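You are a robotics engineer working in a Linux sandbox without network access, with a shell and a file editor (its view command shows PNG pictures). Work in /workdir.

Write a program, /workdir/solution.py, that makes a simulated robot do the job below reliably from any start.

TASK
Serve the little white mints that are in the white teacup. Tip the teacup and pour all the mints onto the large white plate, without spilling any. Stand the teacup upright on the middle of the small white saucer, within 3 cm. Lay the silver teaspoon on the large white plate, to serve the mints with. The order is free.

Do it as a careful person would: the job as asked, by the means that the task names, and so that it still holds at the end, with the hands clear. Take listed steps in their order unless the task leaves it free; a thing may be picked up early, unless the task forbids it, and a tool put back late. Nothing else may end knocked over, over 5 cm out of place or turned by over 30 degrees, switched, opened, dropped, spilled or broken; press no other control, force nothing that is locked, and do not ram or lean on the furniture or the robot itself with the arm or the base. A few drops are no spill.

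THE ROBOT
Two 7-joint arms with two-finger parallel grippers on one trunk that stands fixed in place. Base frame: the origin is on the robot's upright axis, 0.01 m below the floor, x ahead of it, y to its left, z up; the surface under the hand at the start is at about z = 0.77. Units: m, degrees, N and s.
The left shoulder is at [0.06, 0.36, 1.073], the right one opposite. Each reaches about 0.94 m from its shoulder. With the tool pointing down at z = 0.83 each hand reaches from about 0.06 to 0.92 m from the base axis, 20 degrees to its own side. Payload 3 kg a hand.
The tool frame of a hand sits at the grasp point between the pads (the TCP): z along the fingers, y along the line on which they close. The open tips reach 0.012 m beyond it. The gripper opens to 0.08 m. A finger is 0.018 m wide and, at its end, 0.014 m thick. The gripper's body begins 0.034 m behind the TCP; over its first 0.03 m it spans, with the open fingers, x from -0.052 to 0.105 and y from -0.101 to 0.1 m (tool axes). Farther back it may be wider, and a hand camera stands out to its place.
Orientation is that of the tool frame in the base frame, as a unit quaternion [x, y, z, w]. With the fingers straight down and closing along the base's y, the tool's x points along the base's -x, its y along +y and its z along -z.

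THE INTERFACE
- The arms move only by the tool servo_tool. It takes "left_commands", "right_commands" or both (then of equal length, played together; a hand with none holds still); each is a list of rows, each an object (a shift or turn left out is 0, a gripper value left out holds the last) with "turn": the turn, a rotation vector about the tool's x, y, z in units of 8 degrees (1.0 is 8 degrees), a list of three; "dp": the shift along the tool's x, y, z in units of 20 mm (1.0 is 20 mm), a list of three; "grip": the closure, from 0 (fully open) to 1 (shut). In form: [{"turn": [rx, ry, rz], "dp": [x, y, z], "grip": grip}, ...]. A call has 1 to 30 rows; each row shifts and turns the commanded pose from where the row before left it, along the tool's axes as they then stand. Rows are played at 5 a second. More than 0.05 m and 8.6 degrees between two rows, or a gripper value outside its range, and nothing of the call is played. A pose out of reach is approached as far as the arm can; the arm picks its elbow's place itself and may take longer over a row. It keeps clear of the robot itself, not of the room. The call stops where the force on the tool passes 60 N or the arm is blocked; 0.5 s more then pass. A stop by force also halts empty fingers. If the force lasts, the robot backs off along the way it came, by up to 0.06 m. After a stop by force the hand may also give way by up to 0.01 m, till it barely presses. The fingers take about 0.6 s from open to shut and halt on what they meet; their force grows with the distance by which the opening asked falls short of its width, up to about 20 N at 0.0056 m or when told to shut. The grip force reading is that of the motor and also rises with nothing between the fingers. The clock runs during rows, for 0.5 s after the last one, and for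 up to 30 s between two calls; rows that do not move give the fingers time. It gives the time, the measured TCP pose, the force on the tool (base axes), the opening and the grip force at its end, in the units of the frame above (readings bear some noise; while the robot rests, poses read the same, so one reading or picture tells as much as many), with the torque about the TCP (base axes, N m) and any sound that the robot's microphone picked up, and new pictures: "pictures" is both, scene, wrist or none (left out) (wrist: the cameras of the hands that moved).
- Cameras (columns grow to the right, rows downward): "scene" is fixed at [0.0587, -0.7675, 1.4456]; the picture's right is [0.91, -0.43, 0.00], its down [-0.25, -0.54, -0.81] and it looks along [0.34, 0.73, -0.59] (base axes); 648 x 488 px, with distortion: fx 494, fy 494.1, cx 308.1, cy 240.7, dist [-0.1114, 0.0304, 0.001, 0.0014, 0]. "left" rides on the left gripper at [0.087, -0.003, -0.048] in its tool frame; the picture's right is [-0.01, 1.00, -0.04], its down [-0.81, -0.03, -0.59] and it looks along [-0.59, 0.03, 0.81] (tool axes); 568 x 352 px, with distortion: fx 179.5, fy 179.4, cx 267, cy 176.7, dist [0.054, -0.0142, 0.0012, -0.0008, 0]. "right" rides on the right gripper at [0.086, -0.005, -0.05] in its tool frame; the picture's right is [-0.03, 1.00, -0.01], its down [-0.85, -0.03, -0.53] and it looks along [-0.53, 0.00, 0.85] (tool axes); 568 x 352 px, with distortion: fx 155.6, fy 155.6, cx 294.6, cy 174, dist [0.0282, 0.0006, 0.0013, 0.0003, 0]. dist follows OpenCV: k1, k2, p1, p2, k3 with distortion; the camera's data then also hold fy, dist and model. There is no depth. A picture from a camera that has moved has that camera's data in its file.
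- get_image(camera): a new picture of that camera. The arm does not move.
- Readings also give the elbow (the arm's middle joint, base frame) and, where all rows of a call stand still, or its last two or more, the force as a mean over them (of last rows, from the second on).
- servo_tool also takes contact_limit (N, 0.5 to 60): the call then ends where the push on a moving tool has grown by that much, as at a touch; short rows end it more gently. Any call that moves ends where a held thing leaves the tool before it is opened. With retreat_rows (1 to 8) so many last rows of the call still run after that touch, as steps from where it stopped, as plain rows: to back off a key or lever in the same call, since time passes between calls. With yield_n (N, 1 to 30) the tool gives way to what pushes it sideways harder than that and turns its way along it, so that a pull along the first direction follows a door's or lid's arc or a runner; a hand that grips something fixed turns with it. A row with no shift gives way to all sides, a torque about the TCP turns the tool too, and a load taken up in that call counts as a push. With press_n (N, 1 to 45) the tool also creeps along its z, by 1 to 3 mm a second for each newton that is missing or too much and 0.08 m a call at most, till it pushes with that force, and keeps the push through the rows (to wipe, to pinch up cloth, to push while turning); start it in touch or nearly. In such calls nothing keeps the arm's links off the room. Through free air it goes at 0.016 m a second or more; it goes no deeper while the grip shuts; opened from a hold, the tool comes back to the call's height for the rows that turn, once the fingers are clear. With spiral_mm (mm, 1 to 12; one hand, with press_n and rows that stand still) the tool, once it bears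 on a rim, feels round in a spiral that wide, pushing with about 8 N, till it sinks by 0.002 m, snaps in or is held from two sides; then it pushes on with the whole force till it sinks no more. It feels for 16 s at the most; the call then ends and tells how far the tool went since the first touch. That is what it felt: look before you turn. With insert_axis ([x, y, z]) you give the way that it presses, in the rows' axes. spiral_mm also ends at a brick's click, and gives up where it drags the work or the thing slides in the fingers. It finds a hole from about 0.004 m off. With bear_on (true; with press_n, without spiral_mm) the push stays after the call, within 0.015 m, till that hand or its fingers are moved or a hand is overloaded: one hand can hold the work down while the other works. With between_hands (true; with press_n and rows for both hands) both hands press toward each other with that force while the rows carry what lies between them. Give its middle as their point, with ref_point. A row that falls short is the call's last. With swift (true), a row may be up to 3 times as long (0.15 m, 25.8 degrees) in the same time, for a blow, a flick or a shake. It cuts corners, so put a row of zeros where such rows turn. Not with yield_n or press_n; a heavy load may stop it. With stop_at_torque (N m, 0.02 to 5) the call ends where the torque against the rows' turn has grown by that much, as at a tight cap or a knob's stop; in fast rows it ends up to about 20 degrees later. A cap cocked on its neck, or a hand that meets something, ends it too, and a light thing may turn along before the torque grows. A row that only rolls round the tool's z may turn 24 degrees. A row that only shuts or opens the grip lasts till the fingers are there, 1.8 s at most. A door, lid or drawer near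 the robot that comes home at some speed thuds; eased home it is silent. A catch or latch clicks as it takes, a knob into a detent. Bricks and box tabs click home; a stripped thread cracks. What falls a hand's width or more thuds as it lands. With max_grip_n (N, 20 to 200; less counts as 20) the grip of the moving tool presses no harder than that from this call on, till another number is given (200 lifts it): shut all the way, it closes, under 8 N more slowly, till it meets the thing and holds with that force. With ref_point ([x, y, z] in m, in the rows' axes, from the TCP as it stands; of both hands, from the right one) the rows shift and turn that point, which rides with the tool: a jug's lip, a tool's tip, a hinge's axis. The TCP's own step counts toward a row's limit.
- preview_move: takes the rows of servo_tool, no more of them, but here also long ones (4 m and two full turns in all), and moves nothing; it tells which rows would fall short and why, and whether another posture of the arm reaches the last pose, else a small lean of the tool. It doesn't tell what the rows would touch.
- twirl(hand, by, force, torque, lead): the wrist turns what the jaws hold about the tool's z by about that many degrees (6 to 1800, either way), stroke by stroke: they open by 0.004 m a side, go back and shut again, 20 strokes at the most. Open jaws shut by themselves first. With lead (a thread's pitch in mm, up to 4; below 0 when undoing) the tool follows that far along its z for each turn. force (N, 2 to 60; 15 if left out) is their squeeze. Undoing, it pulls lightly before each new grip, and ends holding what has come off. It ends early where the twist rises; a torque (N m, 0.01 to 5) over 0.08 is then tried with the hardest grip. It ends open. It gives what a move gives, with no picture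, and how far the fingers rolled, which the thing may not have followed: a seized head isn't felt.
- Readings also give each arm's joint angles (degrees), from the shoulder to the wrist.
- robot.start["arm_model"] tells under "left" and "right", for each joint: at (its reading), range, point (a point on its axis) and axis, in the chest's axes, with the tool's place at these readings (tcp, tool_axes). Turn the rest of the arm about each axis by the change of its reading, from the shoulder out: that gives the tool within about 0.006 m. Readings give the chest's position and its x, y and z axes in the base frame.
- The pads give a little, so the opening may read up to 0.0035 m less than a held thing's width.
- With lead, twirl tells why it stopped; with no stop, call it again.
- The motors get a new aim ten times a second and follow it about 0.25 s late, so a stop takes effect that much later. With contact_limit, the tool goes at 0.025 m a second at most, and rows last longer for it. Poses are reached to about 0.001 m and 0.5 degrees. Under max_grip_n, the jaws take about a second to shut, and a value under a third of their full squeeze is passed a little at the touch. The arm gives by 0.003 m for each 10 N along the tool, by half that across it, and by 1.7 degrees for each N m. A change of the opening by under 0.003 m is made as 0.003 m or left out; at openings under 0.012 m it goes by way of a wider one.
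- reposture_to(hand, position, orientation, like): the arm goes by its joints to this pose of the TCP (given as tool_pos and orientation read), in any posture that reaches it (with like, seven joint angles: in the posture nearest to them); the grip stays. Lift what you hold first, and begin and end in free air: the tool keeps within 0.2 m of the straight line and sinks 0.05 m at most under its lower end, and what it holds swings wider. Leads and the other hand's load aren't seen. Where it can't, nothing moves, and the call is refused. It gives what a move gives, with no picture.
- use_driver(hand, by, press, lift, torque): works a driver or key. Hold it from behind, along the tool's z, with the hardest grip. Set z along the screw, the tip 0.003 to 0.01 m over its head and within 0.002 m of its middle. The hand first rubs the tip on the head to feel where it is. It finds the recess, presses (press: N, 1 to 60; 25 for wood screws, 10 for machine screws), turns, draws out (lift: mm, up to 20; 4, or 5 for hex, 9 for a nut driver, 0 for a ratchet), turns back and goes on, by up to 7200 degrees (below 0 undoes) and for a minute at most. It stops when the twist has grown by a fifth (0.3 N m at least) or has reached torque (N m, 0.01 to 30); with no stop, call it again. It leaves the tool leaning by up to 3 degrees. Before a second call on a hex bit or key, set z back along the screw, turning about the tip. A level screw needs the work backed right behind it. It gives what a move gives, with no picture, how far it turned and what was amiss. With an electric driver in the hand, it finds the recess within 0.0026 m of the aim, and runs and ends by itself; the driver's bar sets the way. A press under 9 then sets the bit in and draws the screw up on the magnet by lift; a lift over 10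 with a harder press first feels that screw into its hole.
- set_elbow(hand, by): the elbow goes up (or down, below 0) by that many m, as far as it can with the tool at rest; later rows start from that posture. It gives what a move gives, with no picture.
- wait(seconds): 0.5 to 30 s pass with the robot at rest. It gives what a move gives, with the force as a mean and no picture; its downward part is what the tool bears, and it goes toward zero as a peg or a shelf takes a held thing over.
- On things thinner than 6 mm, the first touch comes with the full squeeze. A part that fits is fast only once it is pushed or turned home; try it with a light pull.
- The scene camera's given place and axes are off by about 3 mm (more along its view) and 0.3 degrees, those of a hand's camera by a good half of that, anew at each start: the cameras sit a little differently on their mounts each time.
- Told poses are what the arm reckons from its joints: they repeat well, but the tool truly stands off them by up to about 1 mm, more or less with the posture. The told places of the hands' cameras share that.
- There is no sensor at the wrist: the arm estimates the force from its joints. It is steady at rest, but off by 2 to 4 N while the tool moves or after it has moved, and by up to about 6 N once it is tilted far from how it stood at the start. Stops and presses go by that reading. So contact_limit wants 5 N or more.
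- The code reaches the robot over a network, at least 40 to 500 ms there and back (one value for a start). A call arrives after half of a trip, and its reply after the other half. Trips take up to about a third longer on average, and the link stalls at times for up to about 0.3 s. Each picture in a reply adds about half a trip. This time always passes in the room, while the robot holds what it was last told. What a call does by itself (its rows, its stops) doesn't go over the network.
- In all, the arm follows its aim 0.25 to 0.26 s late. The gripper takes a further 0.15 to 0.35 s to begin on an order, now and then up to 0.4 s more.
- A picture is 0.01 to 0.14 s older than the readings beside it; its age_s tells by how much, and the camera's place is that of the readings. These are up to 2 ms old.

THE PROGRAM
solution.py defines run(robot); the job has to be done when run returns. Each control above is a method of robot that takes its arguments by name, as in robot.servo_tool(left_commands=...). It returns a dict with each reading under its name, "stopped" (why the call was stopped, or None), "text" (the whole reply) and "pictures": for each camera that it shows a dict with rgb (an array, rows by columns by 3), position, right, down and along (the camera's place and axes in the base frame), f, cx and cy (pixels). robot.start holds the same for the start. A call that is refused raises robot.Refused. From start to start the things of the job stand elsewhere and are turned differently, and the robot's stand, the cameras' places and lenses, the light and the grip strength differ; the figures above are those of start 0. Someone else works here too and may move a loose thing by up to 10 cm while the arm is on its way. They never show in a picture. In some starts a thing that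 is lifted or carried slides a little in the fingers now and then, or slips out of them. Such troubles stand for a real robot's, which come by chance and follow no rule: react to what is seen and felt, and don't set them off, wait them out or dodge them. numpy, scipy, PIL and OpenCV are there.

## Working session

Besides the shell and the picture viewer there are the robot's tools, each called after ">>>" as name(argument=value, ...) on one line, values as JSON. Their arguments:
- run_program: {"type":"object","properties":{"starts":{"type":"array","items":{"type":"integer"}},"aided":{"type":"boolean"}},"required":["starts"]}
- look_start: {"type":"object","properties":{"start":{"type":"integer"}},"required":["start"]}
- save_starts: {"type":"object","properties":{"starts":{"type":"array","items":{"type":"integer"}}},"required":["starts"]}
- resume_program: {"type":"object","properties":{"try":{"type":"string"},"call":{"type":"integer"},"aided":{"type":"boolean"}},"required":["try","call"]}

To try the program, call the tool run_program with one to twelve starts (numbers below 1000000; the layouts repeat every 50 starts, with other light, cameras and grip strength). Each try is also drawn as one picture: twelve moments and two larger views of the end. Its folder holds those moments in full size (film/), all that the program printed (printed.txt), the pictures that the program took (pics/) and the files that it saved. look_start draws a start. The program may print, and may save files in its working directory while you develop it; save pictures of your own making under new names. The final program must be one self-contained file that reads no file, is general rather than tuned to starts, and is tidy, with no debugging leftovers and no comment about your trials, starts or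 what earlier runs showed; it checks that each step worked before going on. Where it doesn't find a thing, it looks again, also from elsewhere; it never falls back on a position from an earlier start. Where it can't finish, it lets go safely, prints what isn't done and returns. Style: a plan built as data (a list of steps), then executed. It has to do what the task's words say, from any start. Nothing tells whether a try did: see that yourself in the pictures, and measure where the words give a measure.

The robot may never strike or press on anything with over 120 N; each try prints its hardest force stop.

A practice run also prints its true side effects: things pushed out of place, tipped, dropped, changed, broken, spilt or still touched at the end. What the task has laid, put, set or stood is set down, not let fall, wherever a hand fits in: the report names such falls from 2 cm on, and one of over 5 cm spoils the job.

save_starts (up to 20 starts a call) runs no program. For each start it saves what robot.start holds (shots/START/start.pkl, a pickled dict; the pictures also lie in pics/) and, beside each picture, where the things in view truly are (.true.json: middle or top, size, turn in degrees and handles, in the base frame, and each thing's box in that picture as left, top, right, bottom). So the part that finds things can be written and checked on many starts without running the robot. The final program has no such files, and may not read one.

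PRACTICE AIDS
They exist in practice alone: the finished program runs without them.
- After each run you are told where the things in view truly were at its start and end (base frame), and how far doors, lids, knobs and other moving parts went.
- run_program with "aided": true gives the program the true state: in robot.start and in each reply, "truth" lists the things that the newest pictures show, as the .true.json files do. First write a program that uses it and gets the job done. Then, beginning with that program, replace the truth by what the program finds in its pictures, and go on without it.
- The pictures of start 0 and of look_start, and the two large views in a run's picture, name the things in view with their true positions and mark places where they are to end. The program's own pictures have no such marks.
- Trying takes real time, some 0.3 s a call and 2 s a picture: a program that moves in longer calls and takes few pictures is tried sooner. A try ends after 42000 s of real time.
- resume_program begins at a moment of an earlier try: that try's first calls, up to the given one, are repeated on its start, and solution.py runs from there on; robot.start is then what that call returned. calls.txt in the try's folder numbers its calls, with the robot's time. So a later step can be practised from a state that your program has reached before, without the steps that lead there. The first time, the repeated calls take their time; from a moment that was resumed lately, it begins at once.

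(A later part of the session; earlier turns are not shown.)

View /workdir/tmp/a.jpg

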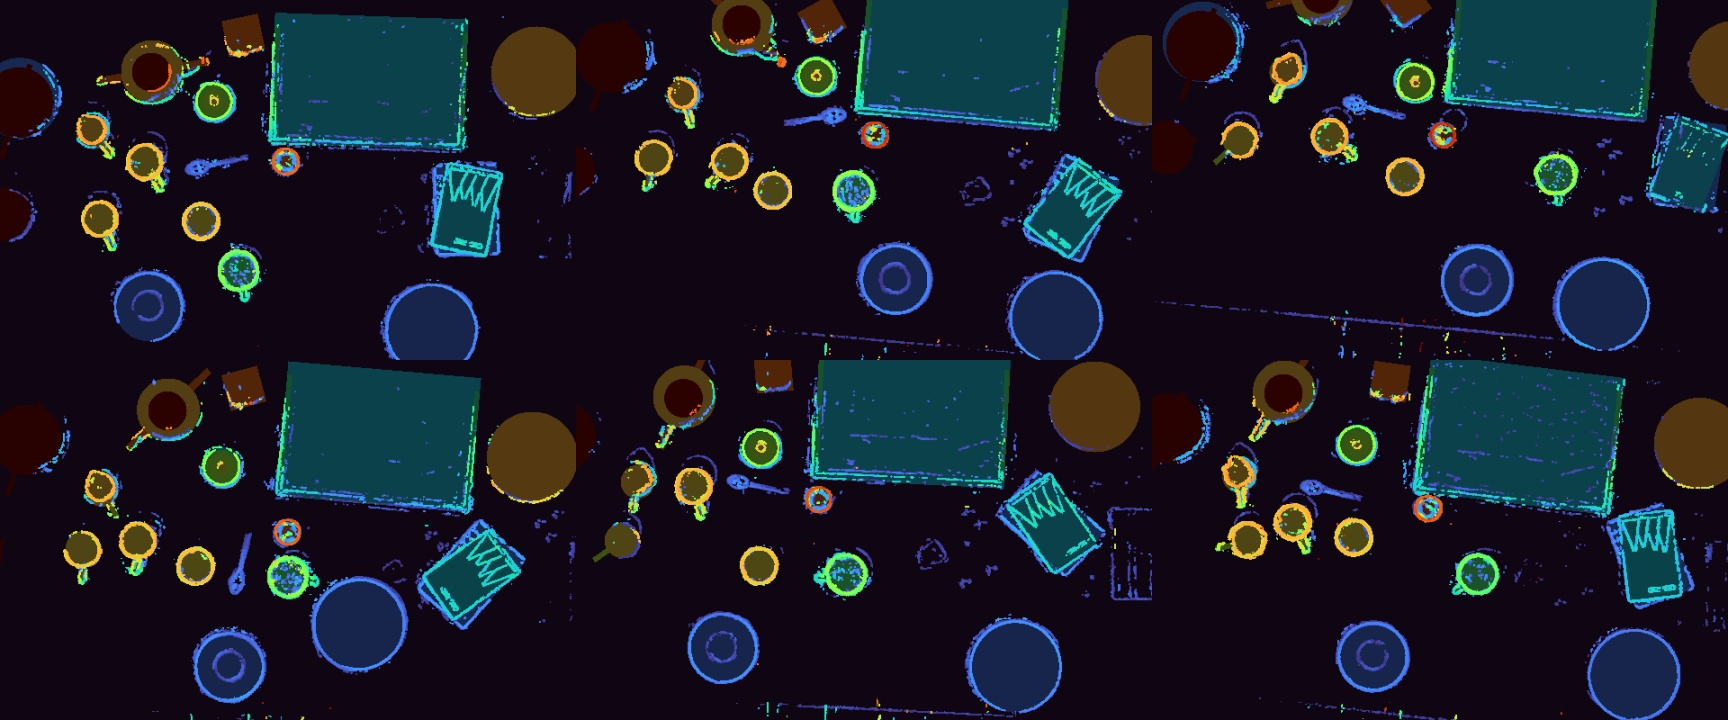

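```bash
cd /workdir && cat build.sh && cat src/p1_geometry.py src/p2_arm.py
```

```text
#!/bin/sh
# usage: ./build.sh [tail.py]
cd /workdir; cat src/p*.py > dev/sol.py; cat src/p*.py $1 > solution.py
"""Serve the mints: pour them from the teacup onto the plate, stand the cup on the
saucer and lay the teaspoon on the plate.

Poses are 4 x 4 matrices in the base frame; lengths are in m and angles in degrees.
"""
import itertools

import cv2
import numpy as np
from scipy import ndimage, optimize
from scipy.spatial.transform import Rotation


# ---------------------------------------------------------------- geometry

def unit(v):
    return v / np.maximum(np.linalg.norm(v, axis=-1, keepdims=True), 1e-9)


def dot(a, b):
    return (a * b).sum(-1)


def wrap(angle):
    return (angle + 180) % 360 - 180


def heading(angle):
    """Level unit vector(s) at this bearing."""
    a = np.radians(angle)
    return np.stack([np.cos(a), np.sin(a), np.zeros_like(a)], -1)


def bearing(v):
    return np.degrees(np.arctan2(v[..., 1], v[..., 0]))


def gap(a, b):
    """Distance between places as seen from above."""
    return np.linalg.norm(np.asarray(a)[..., :2] - np.asarray(b)[..., :2], axis=-1)


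def shift(x=0.0, y=0.0, z=0.0):
    pose = np.eye(4)
    pose[:3, 3] = x, y, z
    return pose


def turn(axis, angle):
    i, j = {"x": (1, 2), "y": (2, 0), "z": (0, 1)}[axis]
    c, s, _ = heading(angle)
    pose = np.eye(4)
    pose[[i, i, j, j], [i, j, i, j]] = c, -s, s, c
    return pose


def pose_of(place, rotation):
    pose = shift(*place)
    pose[:3, :3] = rotation.as_matrix()
    return pose


def at_height(pose, z):
    return shift(z=z - pose[2, 3]) @ pose


def carried(poses, points):
    """Where points that ride with a pose (or with each of many poses) lie."""
    return points @ np.swapaxes(poses[..., :3, :3], -1, -2) + poses[..., None, :3, 3]


def angle_between(a, b):
    return np.degrees(Rotation.from_matrix(a[:3, :3].T @ b[:3, :3]).magnitude())


def box(xs, ys, zs, spacing=1.0):
    """Points on the faces of a box."""
    ticks = [np.linspace(a, b, int(np.ceil(abs(b - a) / spacing)) + 1) for a, b in (xs, ys, zs)]
    points = np.stack(np.meshgrid(*ticks, indexing="ij"), -1)
    outer = np.ones(points.shape[:3], bool)
    outer[1:-1, 1:-1, 1:-1] = False
    return points[outer]


def lathe(profile, count=24):
    """Points on circles about z, one circle for each (radius, z)."""
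    around = heading(np.arange(count) * 360 / count)
    return np.vstack([around * radius + [0, 0, z] for radius, z in profile])


# ---------------------------------------------------------------- the arm and its hand

HANDS = ("left", "right")
DOWN = turn("y", 180)
UPPER_ARM, FOREARM, ELBOW_OFFSET, WRIST_OFFSET, TOOL_LENGTH = 0.316, 0.384, 0.0825, 0.088, 0.207
FULL_OPENING, FINGERTIP = 0.08, 0.012

HAND_BODY = np.vstack([
    box((-0.019, 0.019), (-0.102, 0.102), (-0.06, -0.034), 0.013),
    box((-0.027, 0.027), (-0.102, 0.102), (-0.11, -0.075), 0.03),
    box((-0.054, -0.03), (-0.018, 0.018), (-0.08, -0.041), 0.02),      # block on the back
    box((-0.03, 0.03), (0.05, 0.095), (-0.15, -0.11), 0.03),           # tab on the wrist
    lathe([(0.045, -z) for z in np.arange(0.105, 0.3, 0.032)], 12),    # wrist
])
CAMERA_BODY = box((-0.016, 0.016), (-0.014, 0.014), (-0.028, 0.0), 0.016)


def finger_blocks(opening):
    """Corners of the pad and of the shank of both fingers."""
    y = opening / 2
    pad = box((-0.01, 0.01), (y, y + 0.014), (-0.007, FINGERTIP))
    shank = np.vstack([box((-0.011, 0.011), (y + 0.002, y + 0.015), (-0.004, -0.004)),
                       box((-0.013, 0.013), (y + 0.005, y + 0.029), (-0.035, -0.035))])
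    return [block * [1, side, 1] for side in (1, -1) for block in (pad, shank)]


class Arm:
    """The kinematics of one arm with its elbow on top, and the shape of its hand."""

    def __init__(self, name, start, tool, picture):
        model = start["arm_model"][name]
        self.name = name
        self.inward = -1 if name == "left" else 1
        self.shoulder = np.add(start["chest position"], model["point"][0])
        self.limits = np.array(model["range"], float)
        camera = shift(*picture["position"])
        camera[:3, :3] = Rotation.from_matrix(
            np.transpose([picture["right"], picture["down"], picture["along"]])).as_matrix()
        self.camera = np.linalg.inv(tool) @ camera
        self.body = np.vstack([HAND_BODY, carried(self.camera, CAMERA_BODY)])

    def bearing_to(self, place):
        return bearing(np.asarray(place)[..., :2] - self.shoulder[:2])

    def posture(self, poses):
        """Joint angles for tool poses, and the wrist's place as seen from the shoulder."""
        along = poses[..., :3, 2]
        flange = poses[..., :3, 3] - TOOL_LENGTH * along - self.shoulder
        upper, fore = np.hypot(UPPER_ARM, ELBOW_OFFSET), np.hypot(FOREARM, ELBOW_OFFSET)
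        wrist = flange - WRIST_OFFSET * heading(bearing(flange))
        for _ in range(16):
            span = np.linalg.norm(wrist, axis=-1)
            rise = np.arcsin(wrist[..., 2] / span)
            at_wrist = np.arccos(np.clip((span**2 + fore**2 - upper**2) / (2 * span * fore), -1, 1))
            pitch = rise - at_wrist - np.arctan2(ELBOW_OFFSET, FOREARM)
            forearm = heading(bearing(wrist)) * np.cos(pitch)[..., None]
            forearm[..., 2] = np.sin(pitch)
            offset = unit(forearm - along * dot(forearm, along)[..., None])
            wrist = (wrist + flange - WRIST_OFFSET * offset) / 2
        at_shoulder = np.arccos(np.clip((span**2 + upper**2 - fore**2) / (2 * span * upper), -1, 1))
        lift = rise + at_shoulder + np.arctan2(ELBOW_OFFSET, UPPER_ARM)
        elbow_axis, wrist_axis = heading(bearing(wrist) + 90), unit(np.cross(forearm, along))

        def twist(a, b, axis):
            return self.inward * np.degrees(np.arctan2(dot(np.cross(a, b), axis), dot(a, b)))

        middle = self.limits[6].mean()
        joints = [self.inward * bearing(wrist), 90 - np.degrees(lift), np.zeros_like(span),
                  np.degrees(lift - pitch), twist(elbow_axis, wrist_axis, forearm),
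                  np.degrees(np.arccos(np.clip(dot(forearm, along), -1, 1))),
                  wrap(twist(wrist_axis, poses[..., :3, 1], along) - middle) + middle]
        return np.stack(joints, -1), wrist

    def ease(self, poses):
        """About how many degrees each pose keeps from a joint's stop, a straight wrist and
        a folded or stretched elbow; below 0 it is out of the arm's range."""
        joints, wrist = self.posture(poses)
        stops = np.minimum(joints - self.limits[:, 0], self.limits[:, 1] - joints).min(-1) - 8
        stretch = (0.708 - np.linalg.norm(wrist, axis=-1)) * 500
        return np.min([stops, stretch, 159 - joints[..., 3], joints[..., 5] - 10], 0)

    def unwind(self, pose):
        """A pose as place, yaw and lean, with the yaw counted as the last joint has to turn."""
        along = pose[:3, 2]
        lean = unit(np.cross([0, 0, -1], along)) * np.arccos(np.clip(-along[2], -1, 1))
        yaw = bearing(Rotation.from_rotvec(-lean).apply(pose[:3, 1])) - 90
        joints, _ = self.posture(pose)
        by_joints = self.inward * (joints[0] - joints[6])
        yaw = by_joints + wrap(yaw - by_joints)
        return np.r_[pose[:3, 3], yaw, np.degrees(lean @ turn("z", yaw)[:3, :3])]

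    def route(self, stations, step=0.035, swing=7.5):
        """Poses in small steps from the first station through all the others."""
        marks = [self.unwind(pose) for pose in stations]
        poses = []
        for a, b in zip(marks, marks[1:]):
            count = max(np.linalg.norm((b - a)[:3]) / step, np.linalg.norm((b - a)[3:]) / swing, 1)
            for mark in np.linspace(a, b, int(np.ceil(count)) + 1)[1:]:
                lean = pose_of((0, 0, 0), Rotation.from_rotvec(mark[4:], degrees=True))
                poses.append(shift(*mark[:3]) @ turn("z", mark[3]) @ lean @ DOWN)
        return np.array(poses)

    def looking_from(self, eye):
        """The tool pose that has the camera look down from this place, or from the nearest
        one in reach. Far out, the hand is turned round so that the camera leads."""
        wanted = max(gap(eye, self.shoulder), 0.3)
        yaw, tilts = (90, (-10, -20, -30, 0)) if wanted > 0.6 else (-90, (5, 12, 20, 28))
        for distance in np.arange(wanted, 0.29, -0.01):
            for tilt in tilts:
                pose = (shift(*self.shoulder[:2], eye[2]) @ turn("z", self.bearing_to(eye)) @ shift(distance)
                        @ turn("y", -tilt) @ turn("z", yaw) @ DOWN @ np.linalg.inv(self.camera))
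                if self.ease(pose) > 12:
                    return pose
        return pose
```

```bash
cd /workdir && cat src/p3_vision.py src/p4_things.py src/p5_rig.py
```

```text
# ---------------------------------------------------------------- pictures

def blur(image, sigma):
    return cv2.GaussianBlur(image, (0, 0), sigma)


def doubled(angle):
    """A direction (in radians) as a vector that is the same for both of its senses."""
    return np.stack([np.cos(2 * angle), np.sin(2 * angle)], -1).astype(np.float32)


class Grid:
    """A level raster; rows run along x and columns along y."""

    def __init__(self, low, high, step=0.002):
        self.low, self.step = np.array(low[:2], float), step
        self.shape = tuple(int(n) for n in np.ceil((np.array(high[:2]) - self.low) / step))
        self.places = self.low + np.moveaxis(np.indices(self.shape), 0, -1) * step

    @classmethod
    def around(cls, place, reach, step=0.002):
        return cls(np.array(place[:2]) - reach, np.array(place[:2]) + reach, step)

    def peaks(self, score, apart, least):
        """The places and scores of the local bests, the best one first."""
        tops = (score == ndimage.maximum_filter(score, int(2 * apart / self.step))) & (score > least)
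        return [(self.places[tops][i], score[tops][i]) for i in np.argsort(-score[tops])]


class View:
    """A picture freed of its distortion, with its edges; the hand itself is masked out."""

    ZOOM = 1.5

    def __init__(self, picture, tool=None, opening=FULL_OPENING):
        self.eye = np.array(picture["position"], float)
        self.axes = np.array([picture["right"], picture["down"], picture["along"]], float)
        lens = np.array([[picture["f"], 0, picture["cx"]],
                         [0, picture.get("fy", picture["f"]), picture["cy"]], [0, 0, 1]])
        self.lens = np.diag([self.ZOOM, self.ZOOM, 1]) @ lens
        rows, columns = picture["rgb"].shape[:2]
        u, v = cv2.initUndistortRectifyMap(
            lens, np.array(picture.get("dist", [0] * 5), float), None, self.lens,
            (int(columns * self.ZOOM), int(rows * self.ZOOM)), cv2.CV_32FC1)
        self.rgb = cv2.remap(np.ascontiguousarray(picture["rgb"], np.uint8), u, v, cv2.INTER_CUBIC,
                             borderMode=cv2.BORDER_REPLICATE)
        self.valid = ((u > 1) & (v > 1) & (u < columns - 2) & (v < rows - 2)).astype(np.uint8)
        if tool is not None:
            for block in finger_blocks(opening) + [box((-0.022, 0.022), (-0.105, 0.105), (-0.05, -0.032))]:
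                outline = cv2.convexHull(self.project(carried(tool, block)).astype(np.int32))
                cv2.fillConvexPoly(self.valid, outline, 0)
        self.edges, self.level_edges = self.find_edges()

    def find_edges(self):
        """Thin edges of brightness or colour: with their directions in the picture, and with
        those they would have as level lines. A third layer says how much each pixel counts."""
        light = np.log(self.rgb + np.float32(20))
        grey = light.mean(2)
        layers = np.dstack([blur(grey, 1.0), 1.4 * blur(light[..., 0] - light[..., 2], 1.6),
                            2 * blur(light[..., 1] - grey, 1.6)])
        du, dv = cv2.Sobel(layers, cv2.CV_32F, 1, 0) / 8, cv2.Sobel(layers, cv2.CV_32F, 0, 1) / 8
        a, b = (du * du - dv * dv).sum(2), (2 * du * dv).sum(2)
        slope, angle = np.sqrt(np.hypot(a, b)), np.arctan2(b, a) / 2
        du, dv = np.cos(angle), np.sin(angle)
        v, u = np.indices(grey.shape, np.float32)
        beside = np.maximum(*(cv2.remap(slope, u + k * du, v + k * dv, cv2.INTER_LINEAR) for k in (-1, 1)))
        grain = max(3.5 * np.median(slope), 0.008)
        strength = ((slope >= beside) * self.valid * slope**2 / (slope**2 + grain**2))[..., None]
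        x, y = (u - self.lens[0, 2]) / self.lens[0, 0], (v - self.lens[1, 2]) / self.lens[1, 1]
        across = np.radians(bearing(np.dstack([du, dv, -du * x - dv * y]) @ self.axes))
        weight = self.valid * self.steepness(np.dstack([x, y, np.ones_like(x)]) @ self.axes)
        level = 2.8 * blur(strength * doubled(across), 1.2) * weight[..., None]
        return (np.dstack([2.8 * blur(strength * doubled(angle), 1.2), self.valid]).astype(np.float32),
                np.dstack([level, weight]).astype(np.float32))

    @staticmethod
    def steepness(rays):
        """Rays from above count in full, grazing ones hardly."""
        return np.clip((-unit(rays)[..., 2] - 0.5) / 0.35, 0.02, 1)

    def project(self, points):
        seen = (points - self.eye) @ (self.lens @ self.axes).T
        return np.where(seen[..., 2:] > 0.005, seen[..., :2] / np.maximum(seen[..., 2:], 0.005), -99)

    def sample(self, image, points):
        pixels = self.project(points).astype(np.float32).reshape(1, -1, 2)
        return cv2.remap(image, pixels, None, cv2.INTER_LINEAR).reshape(*points.shape[:-1], -1)

    def onto(self, image, grid, z):
        """The image as it would lie on a level plane."""
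        corner = np.r_[grid.low, z] - self.eye
        mapping = self.lens @ self.axes @ np.c_[[0, grid.step, 0], [grid.step, 0, 0], corner]
        return cv2.warpPerspective(image, mapping, grid.shape[::-1],
                                   flags=cv2.INTER_LINEAR | cv2.WARP_INVERSE_MAP)


def level_edges(views, grid, z, doubt=1.0):
    """The edges on which the views agree for a level plane. `doubt` damps what few views see."""
    total = sum(view.onto(view.level_edges, grid, z) for view in views)
    return total[..., :2] / (total[..., 2:] + doubt)


def ring(radius, z=0.0, count=72):
    """An outline is a pair: points, and points a little further along it."""
    angles = np.arange(count) * 360 / count
    return np.array([radius * heading(angles + ahead) + [0, 0, z] for ahead in (0, 0.5)])


def line(a, b, count):
    points = np.linspace(a, b, count)
    return np.array([points, points + 0.01 * np.subtract(b, a)])


def correlate(edges, grid, outline):
    """How well a level outline matches the edges, for each place of its origin."""
    half = int(np.abs(outline[0, :, :2]).max() / grid.step) + 4
    kernel = np.zeros((2 * half + 1, 2 * half + 1, 2), np.float32)
    cells = np.round(outline[0, :, :2] / grid.step).astype(int) + half
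    np.add.at(kernel, tuple(cells.T), -doubled(np.radians(bearing(outline[1] - outline[0]))) / len(cells))
    kernel = blur(kernel, 0.6)
    return sum(cv2.filter2D(edges[..., k], -1, kernel[..., k], borderType=cv2.BORDER_CONSTANT) for k in (0, 1))


def support(views, outline, from_above=True):
    """How well the views' edges bear out an outline in space: about 0 if not, up to 1."""
    agreed = counted = 0
    for view in views:
        pixels = view.project(outline)
        found = view.sample(view.edges, outline[0])
        weight = view.steepness(outline[0] - view.eye) if from_above else 1
        agreed -= np.sum(weight * dot(found[:, :2], doubled(np.radians(bearing(pixels[1] - pixels[0])))))
        counted += np.sum(weight * found[:, 2])
    return agreed / max(counted, outline.shape[1] / 2)


def refine(score, guess, steps):
    """The values near a guess with the best score, and that score."""
    guess, steps = np.array(guess, float), np.array(steps)
    best = optimize.minimize(
        lambda k: -score(*(guess + k * steps)), np.zeros(len(steps)), method="Nelder-Mead",
        options={"initial_simplex": np.eye(len(steps) + 1)[:, 1:], "xatol": 0.05, "fatol": 1e-3})
    return guess + best.x * steps, -best.fun


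# ---------------------------------------------------------------- the things on the table

TABLE = Grid((0.16, -0.74), (1.08, 0.62))
TABLE_HEIGHTS = np.arange(0.735, 0.795, 0.003)

# Round things: the circles (radius, height) by which each is known, and its solid shape.
ROUND_THINGS = {
    "plate": ([(0.1, 0.019)], [(0.1, 0.02)]),
    "saucer": ([(0.0745, 0.019)], [(0.075, 0.02)]),
    "cup": ([(0.0415, 0.062), (0.0415, 0.062), (0.0415, 0.033)], [(0.043, 0.062)]),
    "mug": ([(0.037, 0.093), (0.037, 0.093), (0.037, 0.002)], [(0.04, 0.096)]),
    "tumbler": ([(0.0385, 0.09), (0.0385, 0.09), (0.0355, 0.002)], [(0.04, 0.094)]),
    "timer": ([(0.028, 0.006), (0.0175, 0.021), (0.0265, 0.116)], [(0.029, 0.13)]),
    "sugar bowl": ([(0.046, 0.03), (0.0385, 0.066), (0.0085, 0.087)],
                   [(0.045, 0.052), (0.04, 0.07), (0.028, 0.08), (0.01, 0.095)]),
    "teapot": ([(0.0715, 0.052), (0.061, 0.099), (0.043, 0.114)],
               [(0.071, 0.085), (0.06, 0.11), (0.044, 0.13), (0.012, 0.15)]),
}
CUP_PROFILE = [(0.021, 0.0), (0.031, 0.012), (0.037, 0.022), (0.0405, 0.034), (0.043, 0.062)]
CUP_RADIUS, CUP_HEIGHT = CUP_PROFILE[-1]
CUP_HANDLE = np.array([(0.047, 0, 0.054), (0.056, 0, 0.054), (0.065, 0, 0.045), (0.065, 0, 0.032),
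                       (0.053, 0, 0.023)])
PLATE_FLOOR, DISH_RIM = 0.007, 0.02

# The spoon lies along x with its bowl ahead. Stem: (x, half width, height).
SPOON_STEM = np.array([(-0.069, 0.0035, 0.003), (-0.04, 0.004, 0.005), (0.018, 0.0022, 0.013)])
SPOON_BOWL = ring(1.0, count=40) * [0.023, 0.0145, 0] + [0.046, 0, 0.012]
SPOON_SIDES = np.hstack([line(a * [1, side, 1], b * [1, side, 1], int((b - a)[0] / 0.003))
                         for a, b in zip(SPOON_STEM, SPOON_STEM[1:]) for side in (1, -1)])


class Scan:
    """What a set of views shows on one part of the table."""

    def __init__(self, views, grid, table, doubt=1.0):
        self.views, self.grid, self.table, self.doubt = views, grid, table, doubt
        self.layers = {}

    def edges(self, height):
        if height not in self.layers:
            self.layers[height] = level_edges(self.views, self.grid, self.table + height, self.doubt)
        return self.layers[height]

    def match(self, kind, size=1.0):
        return np.mean([correlate(self.edges(z), self.grid, ring(radius * size, count=200))
                        for radius, z in ROUND_THINGS[kind][0]], 0)

    def round_things(self):
        """(kind, place, size, score) of the round things, the clearest first."""
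        guesses = []
        for kind, size in itertools.product(ROUND_THINGS, (1.0, 0.975, 1.025, 0.95, 1.05)):
            score = self.match(kind, size) * (1 - 3 * abs(size - 1))
            least = 0.1 if kind == "teapot" else 0.14
            guesses += [(kind, place, size, value) for place, value in self.grid.peaks(score, 0.03, least)]
        found = []
        for kind, place, size, score in sorted(guesses, key=lambda guess: -guess[3]):
            if all(gap(place, other[1]) > 0.85 * (radius_of(kind) + radius_of(other[0]))
                   or "cup" in (kind, other[0]) and {kind, other[0]} & {"plate", "saucer"} for other in found):
                found.append((kind, place, size, score))
        return found

    def spoon(self):
        """The pose of the likeliest spoon, and its score."""
        edges = self.edges(0.008)
        busy = blur(np.linalg.norm(edges, axis=-1), 2)
        beyond = np.hstack([line((-0.11, side, 0), (-0.08, side, 0), 12) for side in (0.0035, -0.0035)])
        yaws, scores = np.arange(0, 360, 4), []
        for yaw in yaws:
            stem, bowl, tail = (np.maximum(correlate(edges, self.grid, carried(turn("z", yaw), outline)), 0)
                                for outline in (SPOON_SIDES, SPOON_BOWL, beyond))
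            flanks = sum(np.roll(busy, -np.round(point[:2] / self.grid.step).astype(int), (0, 1))
                         for point in carried(turn("z", yaw), box((-0.05, -0.01), (-0.017, 0.017), (0, 0))))
            scores.append(np.sqrt(stem * bowl) - tail / 4 - flanks / 8)
        fits = []
        for place, _ in self.grid.peaks(np.max(scores, 0), 0.02, 0.02)[:3]:
            row, column = np.round((place - self.grid.low) / self.grid.step).astype(int)
            by_yaw = [score[row, column] for score in scores]
            fits.append((shift(*place, self.table) @ turn("z", yaws[np.argmax(by_yaw)]), max(by_yaw)))
        return fits

    def heights(self, views):
        """The top of whatever stands on each place, where at least three of these views put
        one of their edges there."""
        levels = np.arange(0, 0.16, 0.004)
        volume = np.array([blur(level_edges(self.views, self.grid, self.table + z, 2.0), 0.7) for z in levels])
        votes = np.zeros(volume.shape[:3], np.uint8)
        for view in views:
            v, u = np.nonzero(np.linalg.norm(view.level_edges[..., :2], axis=-1) > 0.3)
            rays = np.c_[u, v, np.ones(len(u))] @ np.linalg.inv(view.lens @ view.axes).T
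            places = view.eye[:2] + (rays[:, :2] / rays[:, 2:])[:, None] * (self.table + levels - view.eye[2])[:, None]
            cells = np.round((places - self.grid.low) / self.grid.step).astype(int)
            inside = ((cells >= 0) & (cells < self.grid.shape)).all((1, 2))
            cells, own = cells[inside], unit(view.level_edges[v[inside], u[inside], :2])
            score = dot(volume[np.arange(len(levels)), cells[..., 0], cells[..., 1]], own[:, None])
            best = score.argmax(1)
            rival = np.where(abs(np.arange(len(levels)) - best[:, None]) > 3, score, 0).max(1)
            sure = np.nonzero(score.max(1) > np.maximum(0.16, 1.25 * rival))[0]
            hits = np.zeros_like(votes)
            hits[(best[sure], *cells[sure, best[sure]].T)] = 1
            votes += ndimage.maximum_filter(hits, (2, 2, 2))
        return ((votes >= 3) * levels[:, None, None].astype(np.float32)).max(0)


def radius_of(kind):
    return ROUND_THINGS[kind][1][0][0]


def fit_rim(views, kind, place, table, size=1.0):
    """The middle of a round thing's foot, its size against the catalogue's, and the score."""
    radius, height = ROUND_THINGS[kind][0][0]
    widths = (-0.0014, 0.0014) if kind == "cup" else (0,)

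    def score(x, y, z, r):
        return support(views, np.hstack([ring(r + width, height, 48) for width in widths]) + [x, y, z])

    (x, y, z, r), value = refine(score, (*place[:2], table, radius * size), (0.0015, 0.0015, 0.002, 0.001))
    return np.array([x, y, z]), r / radius, value


def fit_spoon(views, pose):
    """The spoon's pose, refined, and the score."""
    def placed(x, y, yaw):
        return pose @ shift(x, y) @ turn("z", yaw)

    outline = np.hstack([SPOON_SIDES, SPOON_BOWL])
    best, score = refine(lambda *values: support(views, carried(placed(*values), outline)),
                         (0, 0, 0), (0.002, 0.0015, 2))
    return placed(*best), score


def handle_bearing(views, foot):
    """Which way the cup's handle points."""
    sides = np.hstack([line(a + [0, side, 0], b + [0, side, 0], 5)
                       for a, b in zip(CUP_HANDLE, CUP_HANDLE[1:]) for side in (0.005, -0.005)])
    bearings = np.arange(-180, 180, 2)
    scores = [support(views, carried(shift(*foot) @ turn("z", b), sides)) for b in bearings]
    return bearings[np.argmax(scores)], np.array(scores)


# ---------------------------------------------------------------- the robot

class Trouble(Exception):
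    """A step did not work out."""


class Stopped(Trouble):
    """A move ended early."""


class Rig:
    """Moves the hands through absolute poses and takes pictures."""

    def __init__(self, robot):
        self.robot = robot
        self.readings = robot.start
        self.arms = {name: Arm(name, robot.start, self.pose(name), robot.start["pictures"][name])
                     for name in HANDS}

    def pose(self, hand):
        return pose_of(self.readings[hand + "_tool_pos"],
                       Rotation.from_quat(self.readings[hand + "_orientation"]))

    def opening(self, hand):
        return self.readings[hand + "_opening"]

    def rows(self, hand, poses):
        rows, before = [], self.pose(hand)
        for pose in poses:
            step = np.linalg.inv(before) @ pose
            rows.append({"dp": (step[:3, 3] / 0.02).tolist(),
                         "turn": (Rotation.from_matrix(step[:3, :3]).as_rotvec(degrees=True) / 8).tolist()})
            before = pose
        return rows

    def play(self, rows_by_hand, **options):
        """Plays rows for one or both hands; tells why they were stopped, if they were."""
        count = max(map(len, rows_by_hand.values()))
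        for first in range(0, count, 30):
            commands = {hand + "_commands": (rows + [{}] * (count - len(rows)))[first:first + 30]
                        for hand, rows in rows_by_hand.items()}
            self.readings = self.robot.servo_tool(**commands, **options)
            if self.readings["stopped"]:
                break
        return self.readings["stopped"]

    def follow(self, hand, poses, **options):
        """Takes the tool through closely spaced poses and checks that it got there."""
        for first in range(0, len(poses), 30):
            part = poses[first:first + 30]
            reason = self.play({hand: self.rows(hand, part)}, **options)
            if reason:
                raise Stopped(reason)
            if not self.is_at(hand, part[-1]):
                raise Trouble(f"the {hand} hand fell short of its aim")

    def is_at(self, hand, pose):
        now = self.pose(hand)
        return np.linalg.norm(now[:3, 3] - pose[:3, 3]) < 0.008 and angle_between(now, pose) < 3

    def move(self, hand, *stations, step=0.035, swing=7.0, **options):
        self.follow(hand, self.arms[hand].route([self.pose(hand), *stations], step, swing), **options)

    def view(self, camera):
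        picture = self.robot.get_image(camera=camera)["pictures"][camera]
        if camera in HANDS:
            return View(picture, self.pose(camera), self.opening(camera))
        return View(picture)
```

```bash
cd /workdir && ls dev data runs | head -120 && cat dev/tail_collect.py dev/data.py dev/t3.py dev/truthmap.py dev/mont.py
```

```text
data:
0.pkl
1.pkl
10.pkl
11.pkl
12.pkl
13.pkl
14.pkl
15.pkl
16.pkl
17.pkl
18.pkl
19.pkl
2.pkl
3.pkl
4.pkl
5.pkl
50.pkl
52.pkl
53.pkl
56.pkl
58.pkl
59.pkl
6.pkl
61.pkl
62.pkl
63.pkl
64.pkl
68.pkl
69.pkl
7.pkl
8.pkl
9.pkl

dev:
cam.py
data.py
exp_collect.py
exp_pour.py
feas.py
kin.py
lib0.py
mont.py
sol.py
t1.py
t2.py
t3.py
tail_collect.py
truthmap.py
vis.py

runs:
002_start0
003_start1
004_start7
005_start7
006_start0
006_start1
006_start2
006_start3
006_start4
006_start5
006_start6
006_start7
006_start8
006_start9
007_start10
007_start11
007_start12
007_start13
007_start14
007_start15
007_start16
007_start17
007_start18
007_start19
008_start50
008_start52
008_start53
008_start56
008_start58
008_start59
008_start61
008_start62
008_start63
008_start64
008_start68
008_start69
import pickle
def run(robot):
    rig=Rig(robot); D={'survey':[],'spoon':[],'cup':[]}; T={}
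    def shot(h,key):
        rep=robot.get_image(camera=h); p=dict(rep['pictures'][h]); p['hand']=h; p['tool']=rig.pose(h); p['truth']=rep['truth']; p['opening']=rig.opening(h); D[key].append(p)
        for t in rep['truth']:
            if 'centre' in t: T[t['name']]=t
    L=[(.42,.36),(.42,.18),(.40,0.),(.54,0.05),(.60,.18),(.62,.36),(.84,.32),(.86,.17),(.80,.02)]
    R=[(.42,-.13),(.40,-.31),(.38,-.49),(.58,-.47),(.62,-.30),(.58,-.13),(.82,-.12),(.84,-.28),(.80,-.44)]
    for l,r in zip(L,R):
        P={h:rig.arms[h].looking_from(np.array([*e,1.12])) for h,e in(('left',l),('right',r))}
        why=rig.play({h:rig.rows(h,rig.arms[h].route([rig.pose(h),p]))+[{}] for h,p in P.items()})
        for h in HANDS:
            if why or not rig.is_at(h,P[h]): print('short',h,l,why,rig.readings[h+'_joint angles'],rig.arms[h].posture(P[h])[0].round())
            shot(h,'survey')
    for h,key,name in(('right','cup','teacup'),('left','spoon','teaspoon')):
        o='left' if h=='right' else 'right'
        rig.move(o,shift(.38,-.48*rig.arms[o].inward,1.1)@DOWN)
        s=np.array(T[name]['centre']); s[2]=1.03; a=rig.arms[h].bearing_to(s)
        for k in ((140,-140,-70,0,70) if h=='left' else (130,-130,0)):
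            P=rig.arms[h].looking_from(s+(.08 if h=='left' else .05)*heading(a+k))
            try: rig.move(h,P,P)
            except Trouble as e: print(e,key,k,rig.readings[h+'_joint angles'],rig.arms[h].posture(P)[0].round())
            shot(h,key)
    pickle.dump(D,open('data.pkl','wb'))
import pickle, numpy as np
def get(n):
    D=pickle.load(open(f'/workdir/data/{n}.pkl','rb')); T={}
    for k in('survey','cup','spoon'):
        for p in D[k]:
            for t in p['truth']:
                if 'centre' in t and 'foot_top_z' in t: T[(t['name'],tuple(t['centre']))]=t
    D['things']=list(T.values()); D['T']={t['name']:t for t in T.values()}
    D['z0']=D['T']['teacup']['foot_top_z'][0]
    a=np.radians(D['T']['teacup']['yaw']); D['cupxy']=np.array(D['T']['teacup']['centre'][:2])-.013*np.array([np.cos(a),np.sin(a)])
    return D
NEW=[50,52,53,56,58,59,61,62,63,64,68,69]
def views(D,*keys):
    import sol
    out=[]
    for k in keys:
        for p in D[k]:
            t=p['tool']
            if isinstance(t,tuple): T=np.eye(4); T[:3,:3]=t[1]; T[:3,3]=t[0]; t=T
            out.append(sol.View(p,t,p['opening']))
    return out
from sol import *; from data import *; from mont import *; from truthmap import *
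import sys,time
np.set_printoptions(suppress=True,linewidth=200,legacy='1.25')
ims=[]
for n in ([int(a) for a in sys.argv[1:]] or NEW):
    t0=time.time(); D=get(n); V=views(D,'survey'); T=D['T']; z0=D['z0']
    S=Scan(V,TABLE,z0); F=S.round_things(); out=[]
    tr=[(t['name'],np.array(t['centre'])-heading(t['yaw'])*((t['size'][0]-t['size'][1])/2 if t['name'] in('mug','teacup') else 0)) for t in D['things']]
    for k,p,sz,sc in F:
        nm,c=min(tr,key=lambda t:gap(t[1],p)); e=gap(c,p)*1000
        out.append('%s%s %.2f/%d'%(k[:3],'' if k in nm else '='+nm,sc,e))
    print(n,' '.join(out))
    o=[]
    for k,c in(('plate',T['side plate']['centre'][:2]),('saucer',T['saucer']['centre'][:2]),('cup',D['cupxy'])):
        f=[f for f in F if f[0]==k][0]; p,sz,sc=fit_rim(V,k,f[1],z0,f[2]); o+=[k,((p-[*c,z0])*1000).round(1),round(sz,3)]
    b,sc=handle_bearing(V,p); far=abs(wrap(np.arange(-180,180,2)-b))>25
    sp=S.spoon(); P,s2=fit_spoon(V,sp[0][0])
    print('   ',*o,'handle',wrap(b-T['teacup']['yaw']),sc.max().round(2),sc[far].max().round(2),'spoon',((P[:2,3]-T['teaspoon']['centre'][:2])*1000).round(1),wrap(bearing(P[:,0])-T['teaspoon']['yaw']).round(),[s.round(2) for _,s in sp],s2.round(2),round(time.time()-t0))
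    if len(ims)<6:
        V+=views(D,'spoon'); H=Scan(V,TABLE,z0).heights(V); Ht=tmap(D['things'],z0,TABLE.places[...,0],TABLE.places[...,1])
        col=lambda H:cv2.applyColorMap((H/.15*255).clip(0,255).astype(np.uint8),cv2.COLORMAP_TURBO)
        ims.append(np.where(H[...,None]>0.006,col(H),col(Ht)//3)[::-1,::-1][:400,:640])
mont(ims,'../tmp/a.jpg',3,.9)
import numpy as np
from scipy import ndimage as ndi
def tmap(things,z0,X,Y,skip=('teaspoon',)):
    H=np.zeros(X.shape)
    for t in things:
        n=t['name']
        if n in skip: continue
        a=np.radians(t['yaw']); u=(X-t['centre'][0])*np.cos(a)+(Y-t['centre'][1])*np.sin(a); v=-(X-t['centre'][0])*np.sin(a)+(Y-t['centre'][1])*np.cos(a)
        L,W,_=t['size']; top=t['foot_top_z'][1]-z0; h=np.zeros(X.shape)
        if n in('mug','teacup','milk jug','kettle','water jug'):
            r=W/2; off=(L-W)/2 if n in('mug','teacup') else (L-W)/3
            h[(abs(v)<.006)&(u<L/2)&(u>-L/2)]=top*.86; h[np.hypot(u+off,v)<r]=top
        elif n=='teapot':
            h[(abs(v)<.008)&(abs(u)<L/2)]=top; h[np.hypot(u,v)<W/2]=top*.85
        elif n=='sugar bowl lid':
            r=np.hypot(u,v); h[r<.039]=(.08-.012*(r/.039)**2)[r<.039]; h[r<.009]=top
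        elif n=='sugar bowl':
            r=np.hypot(u,v); h[r<.0445]=.045; h[r<.039]=top
        elif n=='wooden tray':
            h[(abs(u)<L/2)&(abs(v)<W/2)]=.04; h[(abs(u)<L/2)&(abs(u)>L/2-.012)&(abs(v)<W/2-.03)]=top
        elif 'book' in n or n in('tea tin','spray bottle') or (n=='lid' and L<.1): h[(abs(u)<L/2)&(abs(v)<W/2)]=top
        else: h[np.hypot(u,v)<L/2]=top
        H=np.maximum(H,h)
    return H
import sys, cv2, numpy as np
def mont(files, out, cols=3, scale=1.0, labels=None):
    ims=[]
    for i,f in enumerate(files):
        im=cv2.imread(f) if isinstance(f,str) else f.copy()
        if scale!=1: im=cv2.resize(im,None,fx=scale,fy=scale,interpolation=cv2.INTER_AREA if scale<1 else cv2.INTER_CUBIC)
        if labels: cv2.putText(im,str(labels[i]),(5,20),0,0.6,(0,255,255),2)
        ims.append(im)
    h=max(i.shape[0] for i in ims); w=max(i.shape[1] for i in ims)
    rows=(len(ims)+cols-1)//cols
    M=np.zeros((rows*h,cols*w,3),np.uint8)
    for i,im in enumerate(ims): M[(i//cols)*h:(i//cols)*h+im.shape[0],(i%cols)*w:(i%cols)*w+im.shape[1]]=im
    cv2.imwrite(out,M)
```

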